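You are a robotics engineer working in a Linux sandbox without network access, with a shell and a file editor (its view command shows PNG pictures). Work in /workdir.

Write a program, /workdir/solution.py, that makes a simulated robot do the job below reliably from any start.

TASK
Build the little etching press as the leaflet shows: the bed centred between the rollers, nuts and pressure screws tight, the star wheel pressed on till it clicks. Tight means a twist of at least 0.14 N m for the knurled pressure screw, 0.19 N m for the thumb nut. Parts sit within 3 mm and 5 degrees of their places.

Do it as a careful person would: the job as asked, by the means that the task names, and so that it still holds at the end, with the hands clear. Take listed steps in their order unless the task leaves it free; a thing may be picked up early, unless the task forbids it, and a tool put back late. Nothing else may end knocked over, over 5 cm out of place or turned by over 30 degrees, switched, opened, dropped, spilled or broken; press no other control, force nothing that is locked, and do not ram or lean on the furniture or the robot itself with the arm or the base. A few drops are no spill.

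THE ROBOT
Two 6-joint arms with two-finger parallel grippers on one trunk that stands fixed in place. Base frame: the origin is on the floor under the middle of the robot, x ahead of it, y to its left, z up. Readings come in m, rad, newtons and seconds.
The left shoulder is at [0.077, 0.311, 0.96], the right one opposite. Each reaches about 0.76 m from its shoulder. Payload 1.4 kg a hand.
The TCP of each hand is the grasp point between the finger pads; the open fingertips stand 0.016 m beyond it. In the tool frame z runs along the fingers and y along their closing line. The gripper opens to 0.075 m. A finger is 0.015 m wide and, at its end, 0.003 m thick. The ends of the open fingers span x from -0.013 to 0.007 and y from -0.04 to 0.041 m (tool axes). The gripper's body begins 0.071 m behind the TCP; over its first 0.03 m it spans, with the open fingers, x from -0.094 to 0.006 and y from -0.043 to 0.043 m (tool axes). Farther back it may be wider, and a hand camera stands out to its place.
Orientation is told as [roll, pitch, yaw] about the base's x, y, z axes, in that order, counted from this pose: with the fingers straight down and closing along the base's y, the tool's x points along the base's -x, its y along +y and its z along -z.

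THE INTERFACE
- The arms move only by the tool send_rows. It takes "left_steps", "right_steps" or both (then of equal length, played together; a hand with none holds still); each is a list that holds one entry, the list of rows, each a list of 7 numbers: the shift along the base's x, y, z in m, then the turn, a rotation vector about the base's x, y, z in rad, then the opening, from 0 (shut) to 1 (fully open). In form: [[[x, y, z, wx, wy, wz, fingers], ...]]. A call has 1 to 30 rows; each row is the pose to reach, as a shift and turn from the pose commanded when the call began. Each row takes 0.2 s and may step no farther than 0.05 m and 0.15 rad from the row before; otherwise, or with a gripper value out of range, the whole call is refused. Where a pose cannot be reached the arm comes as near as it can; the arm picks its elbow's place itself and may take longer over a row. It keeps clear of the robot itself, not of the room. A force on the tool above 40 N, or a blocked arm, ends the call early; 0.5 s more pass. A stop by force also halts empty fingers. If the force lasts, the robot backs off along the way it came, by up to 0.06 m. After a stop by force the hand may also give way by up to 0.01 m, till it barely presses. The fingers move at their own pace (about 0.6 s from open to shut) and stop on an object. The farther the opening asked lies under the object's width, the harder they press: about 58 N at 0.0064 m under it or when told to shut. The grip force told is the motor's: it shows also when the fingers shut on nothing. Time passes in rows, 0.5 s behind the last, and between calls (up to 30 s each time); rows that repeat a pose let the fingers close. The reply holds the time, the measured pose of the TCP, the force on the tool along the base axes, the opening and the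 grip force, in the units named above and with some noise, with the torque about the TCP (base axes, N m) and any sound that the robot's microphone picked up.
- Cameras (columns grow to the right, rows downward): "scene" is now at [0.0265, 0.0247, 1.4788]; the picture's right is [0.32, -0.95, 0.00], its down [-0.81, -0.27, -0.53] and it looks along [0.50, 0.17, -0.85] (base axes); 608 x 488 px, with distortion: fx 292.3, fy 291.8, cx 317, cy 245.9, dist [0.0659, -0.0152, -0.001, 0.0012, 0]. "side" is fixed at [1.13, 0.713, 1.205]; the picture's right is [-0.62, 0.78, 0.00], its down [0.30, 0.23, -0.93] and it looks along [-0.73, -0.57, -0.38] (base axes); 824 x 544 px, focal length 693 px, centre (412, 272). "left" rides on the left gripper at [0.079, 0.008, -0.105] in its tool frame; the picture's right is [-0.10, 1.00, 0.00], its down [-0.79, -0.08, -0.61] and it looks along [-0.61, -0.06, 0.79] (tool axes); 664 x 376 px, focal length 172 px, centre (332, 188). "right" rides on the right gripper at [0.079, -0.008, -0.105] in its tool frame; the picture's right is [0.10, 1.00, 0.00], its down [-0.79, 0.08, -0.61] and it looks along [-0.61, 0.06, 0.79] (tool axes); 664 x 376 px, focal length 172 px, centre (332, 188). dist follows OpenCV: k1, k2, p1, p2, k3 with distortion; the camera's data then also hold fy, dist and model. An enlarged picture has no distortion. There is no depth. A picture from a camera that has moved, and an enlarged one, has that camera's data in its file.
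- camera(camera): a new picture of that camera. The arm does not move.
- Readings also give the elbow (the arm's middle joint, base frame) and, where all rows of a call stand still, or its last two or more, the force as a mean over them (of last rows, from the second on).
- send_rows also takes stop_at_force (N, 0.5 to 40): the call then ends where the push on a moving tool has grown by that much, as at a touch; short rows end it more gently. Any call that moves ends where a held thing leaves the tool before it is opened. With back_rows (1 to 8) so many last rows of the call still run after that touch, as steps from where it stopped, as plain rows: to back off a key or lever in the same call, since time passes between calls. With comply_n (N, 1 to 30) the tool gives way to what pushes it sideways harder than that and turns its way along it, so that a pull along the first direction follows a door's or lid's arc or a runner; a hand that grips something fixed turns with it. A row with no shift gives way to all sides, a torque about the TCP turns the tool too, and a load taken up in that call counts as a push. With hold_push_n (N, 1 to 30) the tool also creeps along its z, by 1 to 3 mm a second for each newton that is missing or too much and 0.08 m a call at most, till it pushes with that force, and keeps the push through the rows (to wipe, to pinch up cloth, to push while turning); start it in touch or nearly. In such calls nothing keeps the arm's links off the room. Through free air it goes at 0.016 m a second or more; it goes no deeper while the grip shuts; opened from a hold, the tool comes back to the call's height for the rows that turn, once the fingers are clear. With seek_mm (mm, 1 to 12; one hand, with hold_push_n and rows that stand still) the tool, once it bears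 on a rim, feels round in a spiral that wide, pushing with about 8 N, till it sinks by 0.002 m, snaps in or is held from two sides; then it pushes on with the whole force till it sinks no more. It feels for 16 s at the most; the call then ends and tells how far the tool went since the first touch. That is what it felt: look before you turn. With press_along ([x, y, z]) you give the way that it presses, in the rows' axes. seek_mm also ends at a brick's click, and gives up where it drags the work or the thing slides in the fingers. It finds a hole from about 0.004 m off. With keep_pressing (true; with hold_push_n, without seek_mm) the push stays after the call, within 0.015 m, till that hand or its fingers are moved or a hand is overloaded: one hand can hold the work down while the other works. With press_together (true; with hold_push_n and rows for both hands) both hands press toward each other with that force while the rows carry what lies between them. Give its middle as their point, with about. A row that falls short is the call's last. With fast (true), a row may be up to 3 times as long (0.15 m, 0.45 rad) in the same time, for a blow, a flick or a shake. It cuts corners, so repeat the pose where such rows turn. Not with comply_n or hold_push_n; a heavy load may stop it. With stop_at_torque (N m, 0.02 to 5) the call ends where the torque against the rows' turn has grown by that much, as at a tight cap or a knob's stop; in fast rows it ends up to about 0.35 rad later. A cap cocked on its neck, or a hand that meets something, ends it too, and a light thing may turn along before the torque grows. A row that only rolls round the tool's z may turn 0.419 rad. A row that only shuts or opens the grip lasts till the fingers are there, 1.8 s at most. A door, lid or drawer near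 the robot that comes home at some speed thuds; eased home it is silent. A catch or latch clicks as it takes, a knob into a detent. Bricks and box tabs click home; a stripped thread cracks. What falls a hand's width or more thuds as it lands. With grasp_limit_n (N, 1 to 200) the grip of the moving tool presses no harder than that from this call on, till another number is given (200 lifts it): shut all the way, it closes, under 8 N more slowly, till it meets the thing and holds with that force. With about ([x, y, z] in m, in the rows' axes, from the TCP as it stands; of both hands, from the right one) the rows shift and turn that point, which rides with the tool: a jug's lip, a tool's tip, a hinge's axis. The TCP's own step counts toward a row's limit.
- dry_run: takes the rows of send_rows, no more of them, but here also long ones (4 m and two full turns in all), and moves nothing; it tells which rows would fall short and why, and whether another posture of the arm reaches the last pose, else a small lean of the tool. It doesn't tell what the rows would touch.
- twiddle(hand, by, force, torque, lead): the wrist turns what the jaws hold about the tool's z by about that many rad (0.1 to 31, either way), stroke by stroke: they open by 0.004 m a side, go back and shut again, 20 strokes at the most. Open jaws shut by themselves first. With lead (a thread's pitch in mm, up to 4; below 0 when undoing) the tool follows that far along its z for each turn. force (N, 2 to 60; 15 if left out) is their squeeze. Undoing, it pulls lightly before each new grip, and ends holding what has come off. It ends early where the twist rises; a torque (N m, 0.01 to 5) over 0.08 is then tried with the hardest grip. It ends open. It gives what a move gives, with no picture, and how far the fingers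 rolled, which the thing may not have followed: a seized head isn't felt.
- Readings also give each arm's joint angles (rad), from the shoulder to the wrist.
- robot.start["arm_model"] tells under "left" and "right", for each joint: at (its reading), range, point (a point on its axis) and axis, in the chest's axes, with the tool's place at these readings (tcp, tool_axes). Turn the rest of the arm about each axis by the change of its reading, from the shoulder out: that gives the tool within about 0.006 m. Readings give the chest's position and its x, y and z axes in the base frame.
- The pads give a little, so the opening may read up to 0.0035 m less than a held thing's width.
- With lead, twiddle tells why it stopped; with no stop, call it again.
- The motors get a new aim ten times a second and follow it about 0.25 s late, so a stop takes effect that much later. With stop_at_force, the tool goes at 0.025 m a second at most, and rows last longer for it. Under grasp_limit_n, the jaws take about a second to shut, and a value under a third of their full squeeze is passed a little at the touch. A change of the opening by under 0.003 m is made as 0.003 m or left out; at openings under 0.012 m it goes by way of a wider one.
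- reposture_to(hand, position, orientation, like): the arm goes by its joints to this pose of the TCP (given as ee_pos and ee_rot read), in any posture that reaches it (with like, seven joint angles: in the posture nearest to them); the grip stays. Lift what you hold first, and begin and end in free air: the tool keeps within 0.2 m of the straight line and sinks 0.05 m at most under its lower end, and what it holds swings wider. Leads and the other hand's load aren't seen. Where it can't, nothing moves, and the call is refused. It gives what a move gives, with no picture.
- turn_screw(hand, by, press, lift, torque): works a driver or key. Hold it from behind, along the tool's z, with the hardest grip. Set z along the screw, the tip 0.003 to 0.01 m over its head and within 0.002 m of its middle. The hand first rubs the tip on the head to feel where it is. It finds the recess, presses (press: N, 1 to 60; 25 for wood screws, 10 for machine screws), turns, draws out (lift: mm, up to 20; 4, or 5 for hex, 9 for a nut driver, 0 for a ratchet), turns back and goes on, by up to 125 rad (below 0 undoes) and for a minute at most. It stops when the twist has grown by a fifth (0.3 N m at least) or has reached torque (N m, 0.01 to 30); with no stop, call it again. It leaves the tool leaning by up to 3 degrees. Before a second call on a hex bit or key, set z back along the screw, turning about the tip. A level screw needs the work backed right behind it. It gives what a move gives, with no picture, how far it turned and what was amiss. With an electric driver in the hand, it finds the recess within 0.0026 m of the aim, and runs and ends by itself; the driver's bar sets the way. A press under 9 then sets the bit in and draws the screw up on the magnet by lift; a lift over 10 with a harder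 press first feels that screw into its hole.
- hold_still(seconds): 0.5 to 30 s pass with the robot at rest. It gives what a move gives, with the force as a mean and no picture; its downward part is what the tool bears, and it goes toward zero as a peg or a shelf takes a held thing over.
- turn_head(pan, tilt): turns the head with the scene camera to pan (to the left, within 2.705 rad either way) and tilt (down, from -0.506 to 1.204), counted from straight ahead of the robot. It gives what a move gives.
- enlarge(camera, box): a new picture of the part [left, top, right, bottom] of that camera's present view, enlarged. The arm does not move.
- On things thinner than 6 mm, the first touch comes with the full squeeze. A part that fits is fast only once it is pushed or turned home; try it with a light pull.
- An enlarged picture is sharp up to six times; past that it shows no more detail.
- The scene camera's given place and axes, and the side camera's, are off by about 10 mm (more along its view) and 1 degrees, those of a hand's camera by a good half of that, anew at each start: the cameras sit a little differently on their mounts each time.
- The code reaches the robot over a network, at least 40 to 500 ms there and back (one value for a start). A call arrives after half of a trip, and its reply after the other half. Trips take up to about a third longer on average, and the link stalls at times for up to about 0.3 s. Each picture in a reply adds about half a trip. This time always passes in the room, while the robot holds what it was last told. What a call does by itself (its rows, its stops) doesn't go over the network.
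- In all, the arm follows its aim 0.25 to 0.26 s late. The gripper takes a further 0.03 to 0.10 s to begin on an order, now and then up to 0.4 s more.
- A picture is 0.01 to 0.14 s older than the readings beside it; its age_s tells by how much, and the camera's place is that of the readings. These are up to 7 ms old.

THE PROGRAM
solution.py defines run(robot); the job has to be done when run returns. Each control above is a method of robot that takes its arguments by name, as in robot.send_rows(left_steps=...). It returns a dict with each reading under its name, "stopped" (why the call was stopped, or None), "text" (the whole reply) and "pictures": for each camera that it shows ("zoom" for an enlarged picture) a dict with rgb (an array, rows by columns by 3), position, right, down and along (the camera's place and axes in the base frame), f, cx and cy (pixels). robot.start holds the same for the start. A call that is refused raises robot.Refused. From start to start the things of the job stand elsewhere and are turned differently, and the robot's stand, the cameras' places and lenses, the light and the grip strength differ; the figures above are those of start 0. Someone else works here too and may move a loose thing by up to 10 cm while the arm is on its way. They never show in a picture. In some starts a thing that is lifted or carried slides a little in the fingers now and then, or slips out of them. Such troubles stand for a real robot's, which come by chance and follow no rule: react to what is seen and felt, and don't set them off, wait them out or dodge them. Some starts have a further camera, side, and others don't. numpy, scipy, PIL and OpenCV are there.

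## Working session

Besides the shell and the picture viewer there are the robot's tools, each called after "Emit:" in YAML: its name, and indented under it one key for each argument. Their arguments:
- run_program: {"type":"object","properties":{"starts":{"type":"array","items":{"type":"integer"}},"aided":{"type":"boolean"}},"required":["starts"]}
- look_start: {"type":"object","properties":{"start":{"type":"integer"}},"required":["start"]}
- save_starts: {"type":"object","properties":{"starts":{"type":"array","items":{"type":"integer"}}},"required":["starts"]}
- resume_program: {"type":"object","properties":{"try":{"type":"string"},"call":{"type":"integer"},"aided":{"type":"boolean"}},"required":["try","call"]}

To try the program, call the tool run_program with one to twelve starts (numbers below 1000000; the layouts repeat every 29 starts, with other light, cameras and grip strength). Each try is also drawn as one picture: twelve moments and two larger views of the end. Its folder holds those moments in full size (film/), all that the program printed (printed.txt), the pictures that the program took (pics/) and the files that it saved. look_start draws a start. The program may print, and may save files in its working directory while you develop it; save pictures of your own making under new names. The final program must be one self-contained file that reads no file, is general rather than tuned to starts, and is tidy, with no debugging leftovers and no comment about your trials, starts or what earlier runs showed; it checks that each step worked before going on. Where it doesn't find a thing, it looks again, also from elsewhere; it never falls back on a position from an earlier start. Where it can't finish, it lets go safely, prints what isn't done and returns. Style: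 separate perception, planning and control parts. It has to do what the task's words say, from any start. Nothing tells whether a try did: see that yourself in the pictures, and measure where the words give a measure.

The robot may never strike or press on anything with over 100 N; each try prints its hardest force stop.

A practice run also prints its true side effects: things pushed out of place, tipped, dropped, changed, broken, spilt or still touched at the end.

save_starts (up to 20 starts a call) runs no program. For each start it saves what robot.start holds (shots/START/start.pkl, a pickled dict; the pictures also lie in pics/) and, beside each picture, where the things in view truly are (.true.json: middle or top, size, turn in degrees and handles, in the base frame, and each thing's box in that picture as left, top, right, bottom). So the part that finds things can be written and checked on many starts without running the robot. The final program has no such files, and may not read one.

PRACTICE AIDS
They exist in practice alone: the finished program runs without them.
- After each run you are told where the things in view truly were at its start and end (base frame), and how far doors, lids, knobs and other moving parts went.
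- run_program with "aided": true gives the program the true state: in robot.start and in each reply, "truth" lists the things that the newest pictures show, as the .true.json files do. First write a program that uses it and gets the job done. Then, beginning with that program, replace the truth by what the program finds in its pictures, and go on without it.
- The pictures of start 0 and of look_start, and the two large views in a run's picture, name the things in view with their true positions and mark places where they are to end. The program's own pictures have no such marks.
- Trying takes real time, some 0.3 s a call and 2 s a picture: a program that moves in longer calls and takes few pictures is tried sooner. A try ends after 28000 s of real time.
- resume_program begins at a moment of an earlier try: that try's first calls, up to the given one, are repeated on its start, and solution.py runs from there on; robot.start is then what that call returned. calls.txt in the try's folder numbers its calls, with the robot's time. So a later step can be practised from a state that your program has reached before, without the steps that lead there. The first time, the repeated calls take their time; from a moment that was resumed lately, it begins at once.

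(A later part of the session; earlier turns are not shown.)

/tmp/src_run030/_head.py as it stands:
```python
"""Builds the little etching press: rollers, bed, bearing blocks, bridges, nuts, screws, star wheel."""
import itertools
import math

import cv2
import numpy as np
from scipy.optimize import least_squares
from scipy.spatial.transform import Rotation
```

```bash
cd /workdir; cat src/_head.py src/a_geometry.py src/c_parts.py src/f_bench.py
```

```text
"""Builds the little etching press: rollers, bed, bearing blocks, bridges, nuts, screws, star wheel."""
import contextlib
import itertools
import math

import cv2
import numpy as np
from scipy.optimize import least_squares
from scipy.spatial.transform import Rotation
# ======================================================================================
# Geometry: rigid transforms and the kinematics of the arms
# ======================================================================================
HANDS = ("left", "right")
EX, EY, EZ = np.eye(3)
FINGERS_DOWN = np.diag([-1.0, 1.0, -1.0])
DEG = math.pi / 180


def unit(v):
    return np.asarray(v, float) / (np.linalg.norm(v) + 1e-12)


def norm(v):
    return float(np.linalg.norm(v))


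def wrap(angle, period=2 * math.pi):
    return (angle + period / 2) % period - period / 2


def rot(vector):
    return cv2.Rodrigues(np.array(vector, float))[0]


def rotvec(matrix):
    return Rotation.from_matrix(matrix[:3, :3]).as_rotvec()


def axis_turn(axis, angle):
    """Rotation about the axis 0, 1 or 2; like most of what follows it also takes arrays."""
    angle = np.asarray(angle, float)
    i, j = (axis + 1) % 3, (axis + 2) % 3
    m = np.zeros(angle.shape + (3, 3))
    m[..., axis, axis] = 1
    m[..., i, i] = m[..., j, j] = np.cos(angle)
    m[..., j, i] = np.sin(angle)
    m[..., i, j] = -m[..., j, i]
    return m


def rot_x(angle):
    return axis_turn(0, angle)


def rot_y(angle):
    return axis_turn(1, angle)


def rot_z(angle):
    return axis_turn(2, angle)


def pose(rotation=np.eye(3), position=(0, 0, 0)):
    m = np.zeros(np.broadcast_shapes(np.shape(rotation)[:-2], np.shape(position)[:-1]) + (4, 4))
    m[..., :3, :3], m[..., :3, 3], m[..., 3, 3] = rotation, position, 1
    return m


def shift(x=0.0, y=0.0, z=0.0):
    return pose(position=(x, y, z))


def moved(m, vector):
    return pose(m[..., :3, :3], m[..., :3, 3] + vector)


def flat_pose(x, y, z, yaw):
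    return pose(rot_z(yaw), (x, y, z))


def yaw_of(m):
    return np.arctan2(m[..., 1, 0], m[..., 0, 0])


def inverse(m):
    back = np.swapaxes(m[..., :3, :3], -1, -2)
    return pose(back, -(back @ m[..., :3, 3:])[..., 0])


def apply(m, points):
    if m.ndim > 2:
        return points @ np.swapaxes(m[..., :3, :3], -1, -2) + m[..., None, :3, 3]
    return np.asarray(points, float) @ m[:3, :3].T + m[:3, 3]


def twist_pose(x):
    """The pose made of a shift x[:3] and a rotation vector x[3:]."""
    return pose(rot(x[3:6]), x[:3])


def pose_twist(m):
    return np.r_[m[:3, 3], rotvec(m)]


def adjoint(m):
    """Carries twists from the frame m into the frame that m is given in."""
    r = m[:3, :3]
    return np.block([[r, np.cross(m[:3, 3], r.T).T], [np.zeros((3, 3)), r]])


def between(a, b, shares):
    """Poses on the straight way from a to b."""
    turn = rotvec(b[:3, :3] @ a[:3, :3].T)
    return np.array([pose(rot(s * turn) @ a[:3, :3], a[:3, 3] + s * (b[:3, 3] - a[:3, 3])) for s in shares])


def apart(a, b):
    """The distance and the angle between poses."""
    cosine = ((a[..., :3, :3] * b[..., :3, :3]).sum((-1, -2)) - 1) / 2
    return np.linalg.norm(a[..., :3, 3] - b[..., :3, 3], axis=-1), np.arccos(np.clip(cosine, -1, 1))


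def turned_about(m, point, vector):
    r = rot(vector)
    return pose(r @ m[:3, :3], point + r @ (m[:3, 3] - point))


def angle_between(a, b):
    return math.acos(float(np.clip(unit(a) @ unit(b), -1, 1)))


def turn_onto(a, b):
    """The shortest rotation vector that takes the direction a to b."""
    return unit(np.cross(a, b)) * angle_between(a, b)


JOINT_LOW = np.array([-2.58, -1.536, 0.36, -1.536, 0.035, -2.059])
JOINT_HIGH = np.array([3.02, 2.059, 3.054, 1.536, 3.107, 2.059])
UPPER_ARM, FOREARM, WRIST_DROP = 0.264, (0.245, 0.06), 0.074
TOOL_OFFSET, TOOL_LENGTH = 0.044, 0.1663
STRAIGHT_ELBOW = math.atan2(FOREARM[1], FOREARM[0])


def side_of(hand):
    return 1 if hand == "left" else -1


def shoulder_of(hand):
    return np.array([0.06, 0.3 * side_of(hand), 0.96])


def link_poses(hand, q):
    """Frames of the six joints, from the shoulder out, and of the tool."""
    s, h, q = side_of(hand), math.pi / 2, np.moveaxis(q, -1, 0)
    steps = (pose(rot_z(-s * q[0]), shoulder_of(hand)), pose(rot_y(q[1]), (0.02, 0, 0)),
             pose(rot_y(q[2] - h), (0, 0, UPPER_ARM)), pose(rot_y(q[3] - h), (FOREARM[0], 0, FOREARM[1])),
             pose(rot_x(s * (q[4] - h)), (0, 0, -WRIST_DROP)), pose(rot_z(s * q[5])),
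             pose(FINGERS_DOWN, (-TOOL_OFFSET, 0, -TOOL_LENGTH)))
    return list(itertools.accumulate(steps, np.matmul))


def tool_pose(hand, q):
    return link_poses(hand, q)[-1]


def joint_angles(hand, m):
    """Inverse kinematics with the elbow up. Beyond the arm's length the elbow's angle is under straight."""
    s = side_of(hand)
    wrist = m[..., :3, 3] - TOOL_OFFSET * m[..., :3, 0] - TOOL_LENGTH * m[..., :3, 2] - shoulder_of(hand)
    bearing = np.arctan2(wrist[..., 1], wrist[..., 0])
    local = rot_z(-bearing) @ m[..., :3, :3] @ FINGERS_DOWN
    pitch = np.arctan2(local[..., 0, 2], local[..., 2, 2])
    lean = -np.arcsin(np.clip(local[..., 1, 2], -1, 1))
    roll = yaw_of(rot_x(-lean) @ rot_y(-pitch) @ local)
    r = np.hypot(wrist[..., 0], wrist[..., 1]) - 0.02 + WRIST_DROP * np.sin(pitch)
    z = wrist[..., 2] + WRIST_DROP * np.cos(pitch)
    fore = math.hypot(*FOREARM)
    cosine = (r * r + z * z - UPPER_ARM ** 2 - fore ** 2) / (2 * UPPER_ARM * fore)
    bend = np.arccos(np.clip(cosine, -1, 1)) - np.maximum(cosine - 1, 0)
    q2 = np.arctan2(r, z) - np.arctan2(fore * np.sin(bend), UPPER_ARM + fore * np.cos(bend))
    q3 = bend + STRAIGHT_ELBOW
    return np.stack([-s * bearing, q2, q3, wrap(pitch - q2 - q3 + math.pi), s * lean + math.pi / 2, s * roll], -1)


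def joint_margin(q):
    """How far, in rad, the joints are from their limits and the elbow from nearly straight."""
    return np.minimum(q - JOINT_LOW, JOINT_HIGH - q).min(-1)


class Chain:
    """An arm as it truly is: its joints stand off their readings, and its foot off its place."""

    def __init__(self, hand, offsets=np.zeros(6), foot=np.zeros(6)):
        self.hand, self.offsets, self.shoulder = hand, offsets, shoulder_of(hand)
        self.base = shift(*self.shoulder) @ twist_pose(foot) @ shift(*-self.shoulder)

    def links(self, q):
        return [self.base @ m for m in link_poses(self.hand, q + self.offsets)]

    def tool(self, q):
        return self.base @ tool_pose(self.hand, q + self.offsets)

    def joints(self, tool):
        return joint_angles(self.hand, inverse(self.base) @ tool) - self.offsets

    def margin(self, q):
        return np.minimum(joint_margin(q), joint_margin(q + self.offsets))

    def bearing(self, point):
        return math.atan2(point[1] - self.shoulder[1], point[0] - self.shoulder[0])

    def jacobian(self, q, point):
        """How a point, given in the tool's frame, shifts and how the tool turns with each joint."""
        s, links = side_of(self.hand), self.links(q)
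        axes = np.array([link[:3, :3] @ axis for link, axis in zip(links, (-s * EZ, EY, EY, EY, s * EX, s * EZ))])
        levers = apply(links[-1], point) - [link[:3, 3] for link in links[:6]]
        return np.c_[np.cross(axes, levers), axes].T


def read_pose(reply, hand):
    return pose(Rotation.from_euler("xyz", reply[hand + "_ee_rot"]).as_matrix() @ FINGERS_DOWN, reply[hand + "_ee_pos"])
# ======================================================================================
# The kit and the gripper: shapes for seeing, solids for planning. Sizes are in mm.
# ======================================================================================
def stand_mesh():
    side = [(80, 14.5), (80, 23.5), (66, 33.6), (57.2, 51), (54, 79), (54, 149.7), (9.4, 149.7), (6.4, 146.7)]
    side += arc(0, 71.3, 6.4, 0, -60, 2)
    plate = prism(side + [(0, 64.9)] + [(-x, z) for x, z in side[::-1]], -7, 7, 0.9)
    window = prism(arc(30, 117.4, 11.1, 0, 180, 5) + arc(30, 71.5, 11.1, 180, 360, 5), -7, 7, 0.9, hole=True)
    stud = lathe([(2.9, 149.7), (2.9, 169), (1.9, 170)], 12)
    post = lathe([(4.8, 14.5), (4.8, 82.4)], 12)
    half = join(join(plate, window, window.at(mm(-60))).at(mm(0, 59) @ UPRIGHT), stud.at(mm(44, 59)),
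                stud.at(mm(-44, 59)), prism(rectangle(6, 46.2, 1.5, 1), 82.4, 88.9).at(mm(84)),
                post.at(mm(84, 34)), post.at(mm(84, -34)))
    return join(half, half.at(HALF_TURN), prism(rectangle(112, 66, 6.7), 2.5, 14.5, 1.1))


def roller_mesh(end):
    return lathe([(5, -end), (5.8, 0.8 - end), (5.8, -50.1), (7.8, -50.1), (7.8, -45), (18, -45), (18, 45), (7.8, 45),
                  (7.8, 50.1), (5.8, 50.1), (5.8, 65.2), (5, 66)], 28).at(Z_TO_Y)


def bed_mesh():
    handle = prism(rectangle(5, 25, 1.5, 1), 5, 21.7, 1).at(mm(104))
    return join(prism(rectangle(110, 50.5, 3), 0, 5), handle, handle.at(HALF_TURN))


def block_mesh():
    side = [(4.6, 0), (5.9, 2), (5.9, 26), (4.6, 28)]
    web = prism(side + [(-x, z) for x, z in side[::-1]], -7.5, 7.5).at(UPRIGHT)
    flange = prism(rectangle(13, 2), 3, 25, 0.8).at(mm(0, 9.5))
    return join(web, flange, flange.at(HALF_TURN))


def bridge_mesh():
    hole = lathe([(3.45, 0), (3.45, 11)], 14, hole=True)
    return join(prism(rectangle(55, 11, 4), 0, 11), hole.at(mm(44)), hole.at(mm(-44)),
                lathe([(9.5, 11), (9.5, 15.7)], 20), lathe([(4.3, 11), (4.3, 15.7)], 16, hole=True))


def nut_mesh():
    return join(lathe([(7.47, 0), (7.47, 5), (12.85, 5), (12.85, 14.8)], 28),
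                lathe([(3.07, 0), (3.07, 14.8)], 14, hole=True))


def screw_mesh():
    return lathe([(3, 0), (3.9, 1), (3.9, 17.5), (7.8, 17.5), (7.8, 20.5), (3.9, 20.5), (3.9, 38.7), (14.5, 38.7),
                  (14.5, 50.8)], 28)


def wheel_mesh():
    spoke = join(lathe([(3.5, 12), (3.5, 50.5)], 12).at(Z_TO_X), ball(7.75).at(mm(54.5))).at(mm(0, 0, 7.5))
    return join(lathe([(13, 0.5), (13, 25), (11, 27)], 24), *(spoke.at(m) for m in turns(4)))


def cradle_mesh():
    top = [(70, 14), (50, 14), (38, 2), (26, 14)]
    rail = prism([(70, 0)] + top + [(-x, z) for x, z in top[::-1]] + [(-70, 0)], -5, 5).at(mm(0, 36) @ UPRIGHT)
    return join(rail, rail.at(HALF_TURN), prism(rectangle(10, 31), 0, 6))


def fingers_mesh(width):
    stations = ((-61.5, -90.4, 21.6), (-52.6, -88.4, 20.7), (-46.6, -70.9, 18.9), (-38.6, -52.4, 16),
                (-28.6, -44.2, 12.4), (-18.6, -35.8, 8.7), (-8.6, -27.3, 5.9), (1.4, -18.8, 4.9),
                (11.9, -6.1, 3.6), (13.4, -3.7, 2.6))
    halves = []
    for way in (1, -1):
        rings = []
        for z, back, thickness in stations:
            front, inner = 5.6 + 0.0143 * (13.4 - z), 500 * width - 0.2 + 0.05 * (13.4 - z)
            ring = [(front, inner + thickness), (back, inner + thickness), (back, inner), (front, inner)]
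            rings.append([(x / 1000, way * y / 1000, z / 1000) for x, y in ring[::way]])
        halves.append(loft(rings))
    both = join(*halves)
    low = both.ends[:, :, 2].min(1) > -0.055
    return Mesh(both.corners, both.normals, both.signs, both.ends[low], both.sides[low], both.sharp[low] & False)


def gripper_screen(width):
    return join(fingers_mesh(width), prism(rectangle(50, 45), -140, -62).at(mm(-44))).without_edges()


def turns(count, axis=2):
    return pose(axis_turn(axis, np.arange(count) * 2 * math.pi / count))


def box(x, y, z, radius=0.0, frame=np.eye(4)):
    """A solid from the ranges of its core along x, y, z, grown by radius across z."""
    spans = np.array([x, y, z], float) / 1000
    return frame @ shift(*spans.mean(1)), np.ptp(spans, axis=1) / 2, radius / 1000


def rod(radius, low, high, frame=np.eye(4)):
    return box((0, 0), (0, 0), (low, high), radius, frame)


def both_ways(*solids):
    return [(m @ frame, half, radius) for frame, half, radius in solids for m in turns(2)]


PINCH, NAIL = np.array([0.001, 0.0, 0.007]), np.array([0.004, 0.0, 0.0145])


def pinches(points, yaws, tilts, by=PINCH):
    """Tool poses that bring a place between the fingertips to the points (mm) at the angles given (degrees)."""
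    yaw, tilt = (a.ravel() * DEG for a in np.meshgrid(yaws, tilts, indexing="ij"))
    axes = rot_z(yaw) @ rot_y(-tilt) @ FINGERS_DOWN
    return np.concatenate([pose(axes, np.array(point) / 1000 - axes @ by) for point in points])


class Kind:
    """What is known of a sort of part.

    patch: the colour, the least and the most area (mm2) and the height (mm) of the patch that gives it away.
    alike: the turns that leave it the same. axis: the one that it is round about.
    grasps: the tool poses that hold it, at the opening width. rest: its origin's height as it is laid out."""

    def __init__(self, name, count, mesh, solids, patch=None, alike=turns(2), axis=None, grasps=None, width=0, rest=0):
        self.name, self.count, self.mesh, self.solids, self.patch = name, count, mesh, solids, patch
        self.alike, self.axis, self.grasps, self.width, self.rest = alike, axis, grasps, width / 1000, rest / 1000
        corners = mesh.corners.reshape(-1, 3)
        self.bounds = np.array(list(itertools.product(*zip(corners.min(0), corners.max(0)))))
        self.middle = self.bounds.mean(0)
        self.radius = float(np.linalg.norm(corners - self.middle, axis=1).max())

    def nearest(self, at, near):
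        """The pose that looks the same as at and is turned least from near."""
        if self.axis is None or self is WHEEL:
            return at
        spin = rotvec(at[:3, :3].T @ near[:3, :3])[self.axis]
        return at @ pose(axis_turn(self.axis, spin))

    def squared(self, grip):
        """The pose in the tool's frame in which both pads lie flat against the part, if grip is near it."""
        if self.axis is None:
            across, centres = grip[:3, :3] @ self.grasps[0][:3, 1], apply(self.alike @ self.grasps[0], PINCH[None])[:, 0]
        else:
            across, centres = EY - grip[1, self.axis] * grip[:3, self.axis], np.zeros((1, 3))
        turn = turn_onto(across * np.sign(across[1]), EY)
        flat = turned_about(grip, PINCH, turn)
        off = min(apply(flat, centres)[:, 1], key=abs)
        return moved(flat, -off * EY) if norm(turn) < 0.12 and abs(off) < 0.004 else grip


TILTS, STEEP_TILTS = np.arange(-10, 51, 5), np.arange(-10, 61, 5)
ROLLER_GRASPS = pinches([(0, y, 3) for y in range(-16, 17, 4)], (90, -90), np.arange(15, 41, 5))
STAND = Kind("stand", 1, stand_mesh(), both_ways(
    box((-54, 54), (52, 66), (0, 150)), box((-80, 80), (52, 66), (0, 34)), box((78, 90), (-46, 46), (0, 89)),
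    rod(5, 150, 172, mm(44, 59)), rod(5, 150, 172, mm(-44, 59))) + [box((-112, 112), (-66, 66), (0, 15))],
    ("green", 9000, 50000, 50))
DRIVE_ROLLER = Kind("long drive roller", 1, roller_mesh(90.3), [rod(18, -45, 45, Z_TO_Y), rod(6, -90, 66, Z_TO_Y)],
                    ("steel", 500, 3500, 8), turns(48, 1), 1, ROLLER_GRASPS, 36, 25)
PRESSURE_ROLLER = Kind("short pressure roller", 1, roller_mesh(66),
                       [rod(18, -45, 45, Z_TO_Y), rod(6, -66, 66, Z_TO_Y)], ("steel", 500, 3500, 8),
                       np.concatenate([turns(48, 1), HALF_TURN @ turns(48, 1)]), 1, ROLLER_GRASPS, 36, 25)
BED = Kind("bed", 1, bed_mesh(),
           [box((-110, 110), (-50, 50), (0, 5))] + both_ways(box((99, 109), (-25, 25), (0, 22))),
           ("brown", 7000, 30000, 5), grasps=pinches([(-104, 0, 19)], (90, -90), TILTS), width=10)
BLOCK = Kind("bearing block", 2, block_mesh(), [box((-13, 13), (-11.5, 11.5), (0, 28))], ("brass", 120, 1600, 14),
             grasps=pinches([(0, 0, 24.5)], (0,), TILTS), width=23)
BRIDGE = Kind("bridge", 2, bridge_mesh(), [box((-51, 51), (-7, 7), (0, 11), 4), rod(9.5, 0, 16)],
              ("red", 500, 4000, 9), grasps=pinches([(x, 0, 11.5) for x in (0, -22, -44)], (0,), TILTS[:-1]), width=22)
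NUT = Kind("thumb nut", 4, nut_mesh(), [rod(13, 5, 15), rod(7.6, 0, 5)], ("brass", 120, 1600, 10), turns(36), 2,
           pinches([(0, 0, 11)], (0,), STEEP_TILTS), 26)
SCREW = Kind("pressure screw", 2, screw_mesh(), [rod(14.7, 39, 51), rod(4, 0, 39), rod(8, 17, 21)],
             ("black", 300, 1400, 45), turns(36), 2, pinches([(0, 0, 45)], (0,), STEEP_TILTS), 29, 2)
WHEEL = Kind("star wheel", 1, wheel_mesh(), [rod(13, 0, 27)] + both_ways(
    rod(3.5, 0, 50, mm(0, 0, 7.5) @ Z_TO_X), rod(3.5, 0, 50, mm(0, 0, 7.5) @ Z_TO_Y),
    rod(7.7, 0, 15.5, mm(54.5)), rod(7.7, 0, 15.5, mm(0, 54.5))), ("green", 250, 1400, 16), turns(36), 2,
    pinches([(0, 0, 24)], (0,), TILTS), 26)
HOLDER = Kind("screw holder", 1, prism(rectangle(52, 22, 3.5, 2), 0, 19.5), [box((-52, 52), (-22, 22), (0, 20))])
CRADLE = Kind("roller cradle", 1, cradle_mesh(),
              both_ways(box((-70, 70), (31, 41), (0, 14))) + [box((-10, 10), (-31, 31), (0, 6))])
MAKESHIFT_GRASPS = {
    BLOCK: (pinches([(0, 0, 20)], range(0, 180, 15), range(0, 56, 5)), 0.048),
    BRIDGE: (np.concatenate([pinches([(0, 0, 12)], range(0, 180, 15), range(0, 56, 5), NAIL),
                             pinches([(-48, 0, 3)], range(-24, 25, 8), range(30, 51, 5), NAIL)]), 0.04)}
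PARTS = (DRIVE_ROLLER, PRESSURE_ROLLER, BED, BLOCK, BRIDGE, NUT, SCREW, WHEEL)
# ======================================================================================
# Perception: what is on the table
# ======================================================================================
class Thing:
    """A part at a pose. Once it is fitted to the press the pose counts from the stand."""

    def __init__(self, kind, at):
        self.kind, self.at, self.fitted, self.carried = kind, at, False, False


class Bench:
    """What is believed to be where."""

    def __init__(self, calibration):
        self.calibration, self.things, self.ground = calibration, [], np.zeros((0, 2), np.float32)

    def note_ground(self):
        """Wherever things lie there is table; so there is between them."""
        feet = [apply(at, kind.bounds)[:, :2] for kind, at in self.placed()]
        self.ground = cv2.convexHull(np.concatenate([self.ground] + feet).astype(np.float32))[:, 0]

    def covers(self, points):
        return np.array([cv2.pointPolygonTest(self.ground, (float(x), float(y)), False) >= 0 for x, y, _ in points])

    @property
    def stand(self):
        return self.calibration.stand()

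    @property
    def table(self):
        return self.stand[2, 3]

    def fitted(self):
        return [t for t in self.things if t.fitted]

    def occupant(self, seat):
        return next((t for t in self.fitted() if t.kind is seat.kind and apart(t.at, seat.at)[0] < 0.02), None)

    def press(self, without=()):
        """The stand with the parts on it as one kind. Of the parts only the bridges, which sit firm, show edges."""
        parts = [(t.kind.mesh if t.kind is BRIDGE else t.kind.mesh.without_edges()).at(t.at)
                 for t in self.fitted() if t not in without]
        return Kind(STAND.name, 1, join(STAND.mesh, *parts), STAND.solids)

    def loose(self, kind):
        return [t for t in self.things if t.kind is kind and not t.fitted]

    def lacking(self):
        return [kind for kind in PARTS if sum(t.kind is kind for t in self.things) < kind.count]

    def placed(self, without=()):
        """The kind and the pose of everything but the things named and those in a hand."""
        stand = self.stand
        rest = [(t.kind, stand @ t.at if t.fitted else t.at) for t in self.things
                if t not in without and not t.carried]
        return rest if STAND in without else [(STAND, stand)] + rest

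    def room(self, without=()):
        return Room(self.table, [solid for kind, at in self.placed(without) for solid in placed_solids(kind, at)])

    def screen(self, camera, centre, radius, without=()):
        """In a camera's frame, the meshes that may hide some of a ball."""
        back, sight = inverse(camera), centre - camera[:3, 3]
        meshes = []
        for kind, at in self.placed(without):
            middle = apply(at, kind.middle) - camera[:3, 3]
            share = np.clip(middle @ sight / (sight @ sight), 0, 1)
            if norm(middle - share * sight) < kind.radius + share * radius:
                meshes.append(kind.mesh.without_edges().at(back @ at))
        return meshes


def ground_colour(pixels):
    """The table's colour, from pixels of which the lighter half mostly shows it."""
    return np.median(pixels[pixels.sum(1) >= np.median(pixels.sum(1))], 0) * 0.96


def colour_masks(rgb, table_colour):
    """The pixels of each of the kit's colours, told by how they differ from the table's."""
    red, green, blue = np.log((cv2.GaussianBlur(rgb, (0, 0), 0.8) + 5.0) / (table_colour + 5.0)).transpose(2, 0, 1)
    warm, cool, light = red - green, blue - green, (red + green + blue) / 3
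    return {"green": (warm < -0.18) & (light < -0.2),
            "brown": (warm > 0.12) & (warm < 0.36) & (np.abs(cool) < 0.11) & (light < -0.18),
            "red": (warm > 0.45) & (cool > -0.12),
            "brass": (cool < -0.42) & (warm < 0.35),
            "black": (light < -0.72) & (np.abs(warm) < 0.17) & (cool > 0.03),
            "steel": (cool > 0.085) & (warm < -0.02) & (light > -0.05)}


def within_reach(points):
    return (points[..., 0] > 0.15) & np.any(
        [np.linalg.norm(points[..., :2] - shoulder_of(hand)[:2], axis=-1) < 0.76 for hand in HANDS], 0)


class Shot(View):
    """A view with its camera's best known pose and, in the camera's frame, the meshes that ride before it."""

    def __init__(self, picture, name, calibration, near=()):
        super().__init__(picture)
        self.name, self.near = name, list(near)
        self.camera = calibration.camera(name, self.told)

    def cast(self, pixels, height):
        """Where the pixels' rays meet a level plane."""
        rays = self.rays(pixels) @ self.camera[:3, :3].T
        return self.camera[:3, 3] + rays * (height - self.camera[2, 3]) / np.minimum(rays[..., 2:], -0.02)

    def pixels(self, points):
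        return self.project(apply(inverse(self.camera), points))

    def screen(self, bench, kind, at, without):
        meshes = self.near + bench.screen(self.camera, apply(at, kind.middle), kind.radius, without)
        return join(*meshes) if meshes else None

    def patches(self, table):
        """By colour, the middle pixel and the area in square metres of each patch within the arms' reach."""
        grid = np.stack(np.meshgrid(*map(np.arange, self.size)), -1)
        ground = self.cast(grid, table)
        inside = within_reach(ground)
        if inside.sum() < 100:
            return {}
        masks = colour_masks(self.rgb, ground_colour(self.rgb[inside]))
        found = {}
        for colour, mask in masks.items():
            joined = cv2.morphologyEx(np.uint8(mask & inside), cv2.MORPH_CLOSE, np.ones((3, 3), np.uint8))
            _, _, stats, middles = cv2.connectedComponentsWithStats(joined)
            ranges = np.linalg.norm(self.cast(middles, table) - self.camera[:3, 3], axis=1)
            found[colour] = list(zip(middles, stats[:, cv2.CC_STAT_AREA] * (ranges / self.f) ** 2))[1:]
        return found
```

```bash
cd /workdir; cat src/g_eyes.py src/h_room.py
```

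```text
# ======================================================================================
# Perception: taking pictures and reading poses from them
# ======================================================================================
SURE, FINGERS_SURE = 0.58, 0.68
STAND_NUDGES = ((0.0004, 0.0004, 0, 0.002), (0.008, 0.008, 0.001, 0.05))
YAW_GUESSES = {STAND: range(0, 180, 10), DRIVE_ROLLER: range(0, 360, 10), PRESSURE_ROLLER: range(0, 180, 10),
               BED: range(0, 180, 6), BLOCK: range(0, 180, 15), BRIDGE: range(0, 180, 10), NUT: [0], SCREW: [0],
               WHEEL: range(0, 90, 8)}
GRIP_PLAY = variances([0.003, 0.0005, 0.003], [0.015, 0.08, 0.015])
STUD_PLAY = variances([0.0004, 0.0004, 0.0001], [0.0005] * 3)
LYING_PLAY = variances([0.002] * 3, [0.01, 0.01, 0.03])
LOCAL_PLAY = variances([0.0008] * 3, [0.003] * 3)
CARRIERS = {HOLDER: (SCREW,), CRADLE: (DRIVE_ROLLER, PRESSURE_ROLLER)}


class Sighting:
    """A pose in the base frame that a picture bears out; the more edges agree, the more evidence."""

    def __init__(self, kind, at, fit):
        self.kind, self.at, self.score, self.evidence = kind, at, fit.score, fit.evidence(0.45)


def overlapping(kind, at, other, other_at):
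    centres = apply(at, solid_balls(kind.solids)[:, :3])
    return Room(0, placed_solids(other, other_at)).gap(centres, 0.0) < 0


def scattered(placed, spread, count):
    """The pose, and poses about it that are evenly drawn from a covariance of twists."""
    steps = np.random.default_rng(0).standard_normal((count, 6)) @ np.linalg.cholesky(spread).T
    return [placed] + [placed @ twist_pose(step) for step in steps]


def nearer_and_farther(placed, middle, reach):
    """Poses along the line of sight to a point of a mesh, within reach, that look a little larger or smaller."""
    sight = apply(placed, middle)
    steps = int(reach / (0.025 * norm(sight)))
    return [moved(placed, 0.025 * k * sight) for k in range(-steps, steps + 1) if k]


class Eyes:
    """The three cameras of the robot."""

    def __init__(self, robot, calibration, bench):
        self.robot, self.calibration, self.bench = robot, calibration, bench
        self.lenses = {name: View(robot.start["pictures"][name]) for name in HANDS + ("scene",)}
        self.table_colours = {}

    def turn_head(self, pan, tilt):
        self.robot.turn_head(pan=pan, tilt=tilt)
        self.lenses["scene"] = View(self.robot.camera(camera="scene")["pictures"]["scene"])

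    def shot(self, arm, points=None):
        """A picture from an arm's camera, or with None from the head's, enlarged about the points."""
        name, near = arm.hand if arm else "scene", []
        lens = self.lenses[name]
        if arm:
            mount = self.calibration.mount(name)
            camera = arm.tool @ mount
            near.append(gripper_screen(arm.width).at(inverse(mount)))
            if arm.held:
                near.append(arm.held.kind.mesh.without_edges().at(inverse(mount) @ arm.grip))
        else:
            camera = self.calibration.camera(name, lens.told)
        low, high = np.zeros(2), lens.size
        if points is not None:
            pixels = np.clip(lens.project(apply(inverse(camera), points)), low, high)
            half = np.clip((np.ptp(pixels, axis=0) / lens.size).max() * 0.53, 1 / 12, 0.5) * lens.size
            middle = np.clip((pixels.min(0) + pixels.max(0)) / 2, half, lens.size - half)
            low, high = middle - half, middle + half
        reply = self.robot.enlarge(camera=name, box=np.r_[low, high].round(1).tolist())
        return Shot(reply["pictures"]["zoom"], name, self.calibration, near)

    def shot_of(self, arm, kind, at, spare=0.01):
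        return self.shot(arm, apply(at, kind.bounds + spare * np.sign(kind.bounds - kind.middle)))

    def track(self, shot, mesh, predict, play, screen, sure=SURE):
        """Fits a mesh where the calibration expects it, and lets the calibration learn from the fit."""
        placed, _, spread = self.calibration.foresee(predict, play)
        prior = placed, np.linalg.inv(spread)
        doubt = math.sqrt(np.trace(spread[:3, :3]))
        fit = refine(shot, mesh, placed, screen, (6, 4, 3, 2, 1.5), prior) if doubt < 0.004 else Fit(placed)
        if fit.score < sure + 0.1:
            guesses = scattered(placed, spread, 4 if doubt < 0.004 else 24)
            guesses += nearer_and_farther(placed, mesh.ends.mean((0, 1)), 2.5 * doubt)
            other = search(shot, mesh, guesses, 0.004 + 2 * doubt, screen, lambda _: prior)
            fit = max(fit, other, key=lambda f: f.score)
        if fit.score >= sure:
            self.calibration.absorb(predict, play, fit)
        return fit

    def track_stand(self, shot):
        """The stand's pose as this camera sees it from here, or None."""
        cal = self.calibration
        self.table_colours.setdefault(shot.name, ground_colour(shot.rgb.reshape(-1, 3)))
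        fit = self.track(shot, self.bench.press().mesh,
                         lambda state: inverse(cal.camera(shot.name, shot.told, state)) @ cal.stand(state),
                         CAMERA_PLAY["scene" if shot.name == "scene" else "hand"],
                         shot.screen(self.bench, STAND, cal.stand(), [STAND] + self.bench.fitted()))
        shot.camera = cal.camera(shot.name, shot.told)
        return shot.camera @ fit.placed if fit.score >= SURE else None

    def follow_stand(self, arm):
        """Like track_stand, for a stand that may have been nudged since it was last seen."""
        for nudge in STAND_NUDGES:
            self.calibration.doubt_stand(nudge)
            stand = self.track_stand(self.shot_of(arm, STAND, self.bench.stand, 0.01 + nudge[0]))
            if stand is not None:
                return stand
        return None

    def track_fingers(self, arm):
        """Learns where the hand's camera sits from how it sees the fingers."""
        cal, reach = self.calibration, arm.width / 2 + 0.022
        corners = itertools.product((-0.045, 0.02), (-reach, reach), (-0.04, 0.025))
        shot = self.shot(arm, apply(arm.tool, list(corners)))
        fit = self.track(shot, fingers_mesh(arm.width), lambda state: inverse(cal.mount(arm.hand, state)),
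                         FINGER_PLAY, None, FINGERS_SURE)
        return fit.score >= FINGERS_SURE

    def lying(self, shot, kind, guesses, radius, without=(), height_doubt=0.002):
        """The best sighting of a part that lies level, about radius from one of the guesses."""
        back, height = inverse(shot.camera), guesses[0][2, 3]
        belief = np.linalg.inv(variances([0.03, 0.03, height_doubt], [0.015, 0.015, 0.3]))

        def level(placed):
            place = shot.cast(shot.project(placed[:3, 3]), height)
            return back @ flat_pose(*place, yaw_of(shot.camera @ placed)), belief

        screen = shot.screen(self.bench, kind, guesses[0], without)
        fit = search(shot, kind.mesh, [back @ g for g in guesses], radius, screen, level)
        at = shot.camera @ fit.placed
        return Sighting(kind, flat_pose(*at[:3, 3], yaw_of(guesses[0] if kind in (NUT, SCREW) else at)), fit)

    def relocate(self, arm, thing, radius=0.015):
        """Looks for a loose part about where it is believed to be; tells whether it is there."""
        kind = thing.kind
        guesses = [thing.at @ pose(rot_z(yaw * DEG)) for yaw in ((0,) if kind in (NUT, SCREW) else (0, -5, 5))]
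        sighting = self.lying(self.shot_of(arm, kind, thing.at, radius), kind, guesses, radius, [thing], 0.003)
        if sighting.score >= SURE:
            thing.at = sighting.at
        return sighting.score >= SURE

    def confirm(self, arm, thing):
        """Measures anew a loose part that this camera has just seen; tells whether it still is there."""
        kind = thing.kind
        shot = self.shot_of(arm, kind, thing.at)
        at = self.closely(shot, kind.mesh, thing.at, LYING_PLAY, shot.screen(self.bench, kind, thing.at, [thing]), 0.004)
        if at is None or apart(at, thing.at)[0] > 0.006:
            return self.relocate(arm, thing)
        thing.at = flat_pose(*at[:3, 3], yaw_of(thing.at if kind in (NUT, SCREW) else at))
        return True

    def closely(self, shot, mesh, at, spread, screen, radius):
        """The pose of a mesh that is known to within a covariance, or to within radius if that fails."""
        placed = inverse(shot.camera) @ at
        fit = refine(shot, mesh, placed, screen, (8, 6, 4, 3, 2, 1.5, 1.5), (placed, np.linalg.inv(spread)))
        if fit.score < SURE + 0.12:
            wider = np.linalg.inv(4 * spread)
            other = search(shot, mesh, scattered(placed, spread, 12), radius, screen, lambda _: (placed, wider))
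            fit = other if other.score > fit.score + 0.03 and other.evidence() > 1.1 * fit.evidence() else fit
        return shot.camera @ fit.placed if fit.score >= SURE - 0.08 else None

    def coloured(self, shot, kind, at):
        """Whether the picture has a kind's colour where the bulk of such a part would be."""
        frame, half, grown = kind.solids[0]
        grid = np.array(list(itertools.product(np.linspace(-0.6, 0.6, 5), repeat=3))) * (half + [grown, grown, 0])
        u, v = np.clip(shot.pixels(apply(at @ frame, grid)), 0, shot.size - 1).astype(int).T
        share = colour_masks(shot.rgb, self.table_colours[shot.name])[kind.patch[0]][v, u].mean()
        log('colour', kind.name, float(share), np.median(shot.rgb[v, u], 0), self.table_colours[shot.name])
        return share > 0.3

    def in_hand(self, arm, shot):
        """Measures anew how the held part sits in the hand; tells whether it was seen there."""
        kind, tool = arm.held.kind, shot.camera @ inverse(self.calibration.mount(arm.hand))
        grip = kind.squared(arm.grip)
        carry = adjoint(inverse(grip) @ shift(*PINCH))
        spread = carry @ GRIP_PLAY @ carry.T + variances(np.zeros(5), [0.05 * (kind is WHEEL)])
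        meshes = shot.near[:1] + self.bench.screen(shot.camera, apply(tool @ grip, kind.middle), kind.radius)
        at = self.closely(shot, kind.mesh, tool @ grip, spread, join(*meshes), 0.012)
        if at is not None:
            arm.grip = kind.nearest(inverse(tool) @ at, arm.grip)
        return at is not None

    def stand_nearby(self, shot, at, without=()):
        """The stand's pose from a close picture of a piece of it and a pose that is nearly right, or None."""
        focus = apply(shot.camera, 0.15 * unit(shot.rays(shot.size / 2)))
        carry = adjoint(inverse(at) @ pose(position=focus))
        screen = shot.screen(self.bench, STAND, at, [STAND] + self.bench.fitted())
        return self.closely(shot, self.bench.press(without).mesh, at, carry @ LOCAL_PLAY @ carry.T, screen, 0.004)

    def studs(self, shot, at):
        """The stand's pose freed of the little play that the bridges have on the studs."""
        placed = inverse(shot.camera) @ at
        fit = refine(shot, STAND.mesh, placed, shot.screen(self.bench, STAND, at, [STAND]), (4, 3, 2, 1.5),
                     (placed, np.linalg.inv(STUD_PLAY)))
        log('studs', fit.score, fit.count, (pose_twist(inverse(placed) @ fit.placed) * 1000).round(2))
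        return shot.camera @ fit.placed if fit.score >= SURE else at

    def candidates(self, shot, kinds, table, without=(), height_doubt=0.002):
        """For each patch of a fitting colour and size, the sighting of each of the kinds that it may be."""
        patches, found = shot.patches(table), []
        for kind in kinds:
            colour, least, most, height = kind.patch
            for pixel, area in patches.get(colour, ()):
                if least < area * 1e6 < most:
                    x, y, _ = shot.cast(pixel, table + kind.rest + height / 1000)
                    guesses = [flat_pose(x, y, table + kind.rest, yaw * DEG) for yaw in YAW_GUESSES[kind]]
                    radius = 0.008 + 0.35 * kind.radius
                    found.append(self.lying(shot, kind, guesses, radius, without, height_doubt))
        return [s for s in found if s.score > SURE - 0.1]

    def overview(self):
        """Three pictures from the head that cover what the arms reach."""
        return [self.shot(None, [(x, y + side, self.bench.table) for x in (0.22, 0.85) for side in (-0.24, 0.24)])
                for y in (0.07, -0.33, 0.47)]

    def find_stand(self):
        """Looks from the head for the bare stand, by its colour; tells whether it was found."""
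        for shot in self.overview():
            found = self.candidates(shot, [STAND], self.bench.table, [STAND], 0.03)
            for sighting in sorted(found, key=lambda s: -s.evidence)[:1]:
                self.calibration.doubt_stand([0.02, 0.02, 0.03, 0.05], sighting.at)
                if self.track_stand(self.shot_of(None, STAND, sighting.at, 0.02)) is not None:
                    return True
        return False

    def find_stand_again(self):
        """Looks from the head for the stand all about its last place; tells whether it was found."""
        bench = self.bench
        guesses = [bench.stand @ pose(rot_z(yaw * DEG)) for yaw in range(-36, 37, 6)]
        sighting = self.lying(self.shot_of(None, STAND, bench.stand, 0.1), bench.press(), guesses, 0.11,
                              [STAND] + bench.fitted())
        if sighting.score > SURE - 0.1:
            self.calibration.doubt_stand([0.005, 0.005, 0, 0.02], sighting.at)
        return self.track_stand(self.shot_of(None, STAND, bench.stand, 0.02)) is not None

    def drop_moved(self, shots):
        """Takes off the bench the loose parts that the pictures show to be gone from their places."""
        for thing in [t for kind in PARTS for t in self.bench.loose(kind) if not t.carried]:
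            middle = apply(thing.at, thing.kind.middle)
            shot = min(shots, key=lambda s: np.abs(s.pixels(middle) / s.size - 0.5).max())
            placed, mesh = inverse(shot.camera) @ thing.at, thing.kind.mesh
            screen = shot.screen(self.bench, thing.kind, thing.at, [thing])
            in_sight = len(Outline(shot, mesh, placed, screen)) > 0.6 * len(Outline(shot, mesh, placed))
            if in_sight and self.lying(shot, thing.kind, [thing.at], 0.008, [thing]).score < SURE \
                    and not self.relocate(None, thing):
                self.bench.things.remove(thing)

    def add_missing(self, arm, shots):
        """Puts on the bench those parts in the pictures that it lacks, each after a closer look."""
        bench = self.bench
        found = [s for shot in shots for s in self.candidates(shot, bench.lacking(), bench.table)]
        for sighting in sorted(found, key=lambda s: -s.evidence):
            kind = sighting.kind
            if kind not in bench.lacking() or any(other not in CARRIERS and overlapping(kind, sighting.at, other, at)
                                                  for other, at in bench.placed()):
                continue
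            shot = self.shot_of(arm, kind, sighting.at)
            rivals = [self.lying(shot, other, [sighting.at @ pose(rot_z(yaw * DEG)) for yaw in YAW_GUESSES[other]], 0.012)
                      for other in PARTS if other.patch == kind.patch]
            best = max(rivals, key=lambda s: s.evidence)
            if best.score >= SURE and best.kind in bench.lacking():
                bench.things.append(Thing(best.kind, best.at))

    def add_carriers(self):
        """Puts the holder under the screws and the cradle under the rollers, where each pair is laid out."""
        for carrier, kinds in CARRIERS.items():
            pair = [t.at[:3, 3] for kind in kinds for t in self.bench.loose(kind)]
            if len(pair) == 2 and norm(pair[0] - pair[1]) < 0.09:
                self.bench.things = [t for t in self.bench.things if t.kind is not carrier]
                (x, y, _), (dx, dy, _) = (pair[0] + pair[1]) / 2, pair[0] - pair[1]
                at = flat_pose(x, y, self.bench.table, math.atan2(dy, dx))
                guesses = [at @ pose(rot_z(yaw * DEG)) for yaw in (0, -7, 7)]
                sighting = self.lying(self.shot_of(None, carrier, at), carrier, guesses, 0.01)
                self.bench.things.append(Thing(carrier, sighting.at if sighting.score > SURE - 0.1 else at))
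# ======================================================================================
# Planning: how much room the arm has
# ======================================================================================
def finger_balls():
    """Balls (x, y, z, radius in mm) that fill a finger whose inner face is at y = 0."""
    heights, backs, halves = (-52, -39, -19, 1, 14.4), (-92, -60, -38, -19, -5), (10.5, 8, 4.4, 2.5, 1.6)
    balls = []
    for z in (14.4, 10, 5, -1, -8, -17, -27, -39, -52):
        radius, back = np.interp(z, heights, halves), np.interp(z, heights, backs)
        count = int((7 - back) / max(1.4 * radius, 6.5)) + 1
        balls += [(x, radius + 0.05 * (14 - z), z, radius) for x in np.linspace(back + radius, 7 - radius, count)]
    return np.array(balls) / 1000


FINGER_BALLS = finger_balls()
BODY_BALLS = np.array([(x, y, -77, 11) for x in np.linspace(-81, -6, 6) for y in (-34, 34)]
                      + [(x, y, -70, 5) for x in (-90, 1) for y in np.linspace(-38, 38, 11)]
                      + [(x, y, -77, 11) for x in (-81, -6) for y in (-17, 0, 17)]
                      + [(-44, 0, z, 34) for z in (-100, -135, -170)] + [(-76, 0, -100, 19)]
                      + [(x, 3, -120, 9) for x in np.linspace(-2, 62, 6)] + [(87, 9, -119, 22)]) / 1000
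LINK_BALLS = ((2, np.array([(x, 0, 60, 42) for x in (60, 110, 160, 205, 245)]) / 1000),
              (3, np.array([(0, 0, -37, 42)]) / 1000))
STEADY_ELBOW = 1.0


def hand_balls(hand, width):
    one = FINGER_BALLS + [0, width / 2, 0, 0]
    return np.concatenate([one, one * [1, -1, 1, 1], BODY_BALLS * [1, side_of(hand), 1, 1]])


def solid_balls(solids):
    """Balls that roughly fill the solids."""
    balls = []
    for frame, half, grown in solids:
        half = half + [grown, grown, 0]
        radius = max(half.min(), 0.006)
        lines = [np.linspace(-1, 1, int(h / radius) + 1) * (h - radius) if h > radius else [0] for h in half]
        balls += [np.r_[apply(frame, p), radius] for p in itertools.product(*lines)]
    return np.array(balls)


def placed_solids(kind, at):
    return [(at @ frame, half, grown) for frame, half, grown in kind.solids]


def gaps(points, solid):
    frame, half, grown = solid
    over = np.abs((points - frame[:3, 3]) @ frame[:3, :3]) - half
    across = np.hypot(*np.maximum(over[:, :2], 0).T) + np.minimum(over[:, :2].max(1), 0) - grown
    return np.hypot(np.maximum(across, 0), np.maximum(over[:, 2], 0)) + np.minimum(np.maximum(across, over[:, 2]), 0)


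class Room:
    """The table's height and the solids on it."""
    FAR = 0.03

    def __init__(self, table, solids):
        self.table, self.solids = table, solids

    def gap(self, centres, radii):
        """For each set of balls the least gap to a solid, up to FAR."""
        points, radii = centres.reshape(-1, 3), np.broadcast_to(radii, centres.shape[:-1]).ravel()
        least = np.full(len(points), self.FAR)
        low, high = points.min(0) - 0.07, points.max(0) + 0.07
        for solid in self.solids:
            frame, half, grown = solid
            extent = np.abs(frame[:3, :3]) @ (half + [grown, grown, 0])
            if (frame[:3, 3] + extent < low).any() or (frame[:3, 3] - extent > high).any():
                continue
            near = np.flatnonzero(points[:, 2] - radii < frame[2, 3] + extent[2] + self.FAR)
            least[near] = np.minimum(least[near], gaps(points[near], solid) - radii[near])
        return least.reshape(centres.shape[:-1]).min(-1)

    def clearance(self, chain, q, balls):
        """For each posture the gap of the arm, with these balls on its tool, to the solids and to the table."""
        links = chain.links(q)
        groups = [(links[-1], balls)] + [(links[k], some) for k, some in LINK_BALLS]
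        centres = np.concatenate([apply(m, some[:, :3]) for m, some in groups], -2)
        radii = np.concatenate([some[:, 3] for _, some in groups])
        return self.gap(centres, radii), (centres[..., 2] - radii).min(-1) - self.table

    def ease(self, chain, tools, width, way, ample=0.005):
        """From 0 (impossible) to 1: how freely the hand gets to each tool pose by the shift way, backwards."""
        flat, balls = tools.reshape(-1, 4, 4), hand_balls(chain.hand, width)
        ends = [chain.joints(moved(flat, way * share)) for share in (0, 1)]
        result = np.clip(np.min([np.minimum(chain.margin(q) / 0.25, (q[:, 2] - JOINT_LOW[2]) / STEADY_ELBOW)
                                 for q in ends], 0), 0, 1) ** 0.5
        for share in np.linspace(0, 1, int(norm(way) / 0.008) + 2):
            left = np.flatnonzero(result > 0)
            if len(left):
                beside, under = self.clearance(chain, chain.joints(moved(flat[left], way * share)), balls)
                result[left] = np.minimum(result[left], np.clip(beside / ample, 0, 1) * (under > -0.001))
        return result.reshape(tools.shape[:-2])

    def route(self, chain, start, goal, balls):
        """Postures from start to goal, over the things on the table."""
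        best = None
        for height in self.table + np.array([0, 0.08, 0.14, 0.2, 0.24, 0.28, 0.32]):
            path = densified(chain, [start, raised(chain, start, height), raised(chain, goal, height), goal], 0.008)
            gap = np.minimum(*self.clearance(chain, path, balls))
            run = np.arange(len(path)) * 0.008
            wanted = np.minimum(0.022, np.minimum(gap[0] + 0.25 * run, gap[-1] + 0.25 * run[::-1])) - 0.002
            spare = (gap - wanted).min()
            if best is None or spare > best[0] + 0.001:
                best = spare, path
            if spare >= 0:
                break
        return best[1]


def raised(chain, q, height):
    """The posture with the tool lifted to a height, drawn in and leaning outward as far as that takes."""
    tool = chain.tool(q)
    if tool[2, 3] >= height:
        return q
    outward = rot_z(chain.bearing(tool[:3, 3]))
    lean, back = (a.ravel() for a in np.meshgrid(np.arange(5) * 0.12, np.arange(25) * 0.01))
    places = np.r_[tool[:2, 3], height] - back[:, None] * outward[:, 0]
    postures = chain.joints(pose(outward @ rot_y(-lean) @ outward.T @ tool[:3, :3], places))
    return postures[np.argmin(back + 0.15 * lean + 10 * np.maximum(0.08 - chain.margin(postures), 0))]


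def path_lengths(chain, path):
    """The length run up to each posture; a turn of the tool by 3 rad counts as 1 m."""
    tools = chain.tool(path)
    distance, angle = apart(tools[:-1], tools[1:])
    return np.r_[0, np.cumsum(np.maximum(distance, angle / 3) + 1e-9)]


def resampled(path, run, marks):
    return np.stack([np.interp(marks, run, joint) for joint in np.transpose(path)], -1)


def densified(chain, postures, step):
    """Evenly spaced postures on the straight lines, in joint space, through those given."""
    fine = resampled(postures, np.arange(len(postures)), np.linspace(0, len(postures) - 1, 20 * len(postures) - 19))
    run = path_lengths(chain, fine)
    return resampled(fine, run, np.linspace(0, run[-1], int(run[-1] / step) + 2))
```

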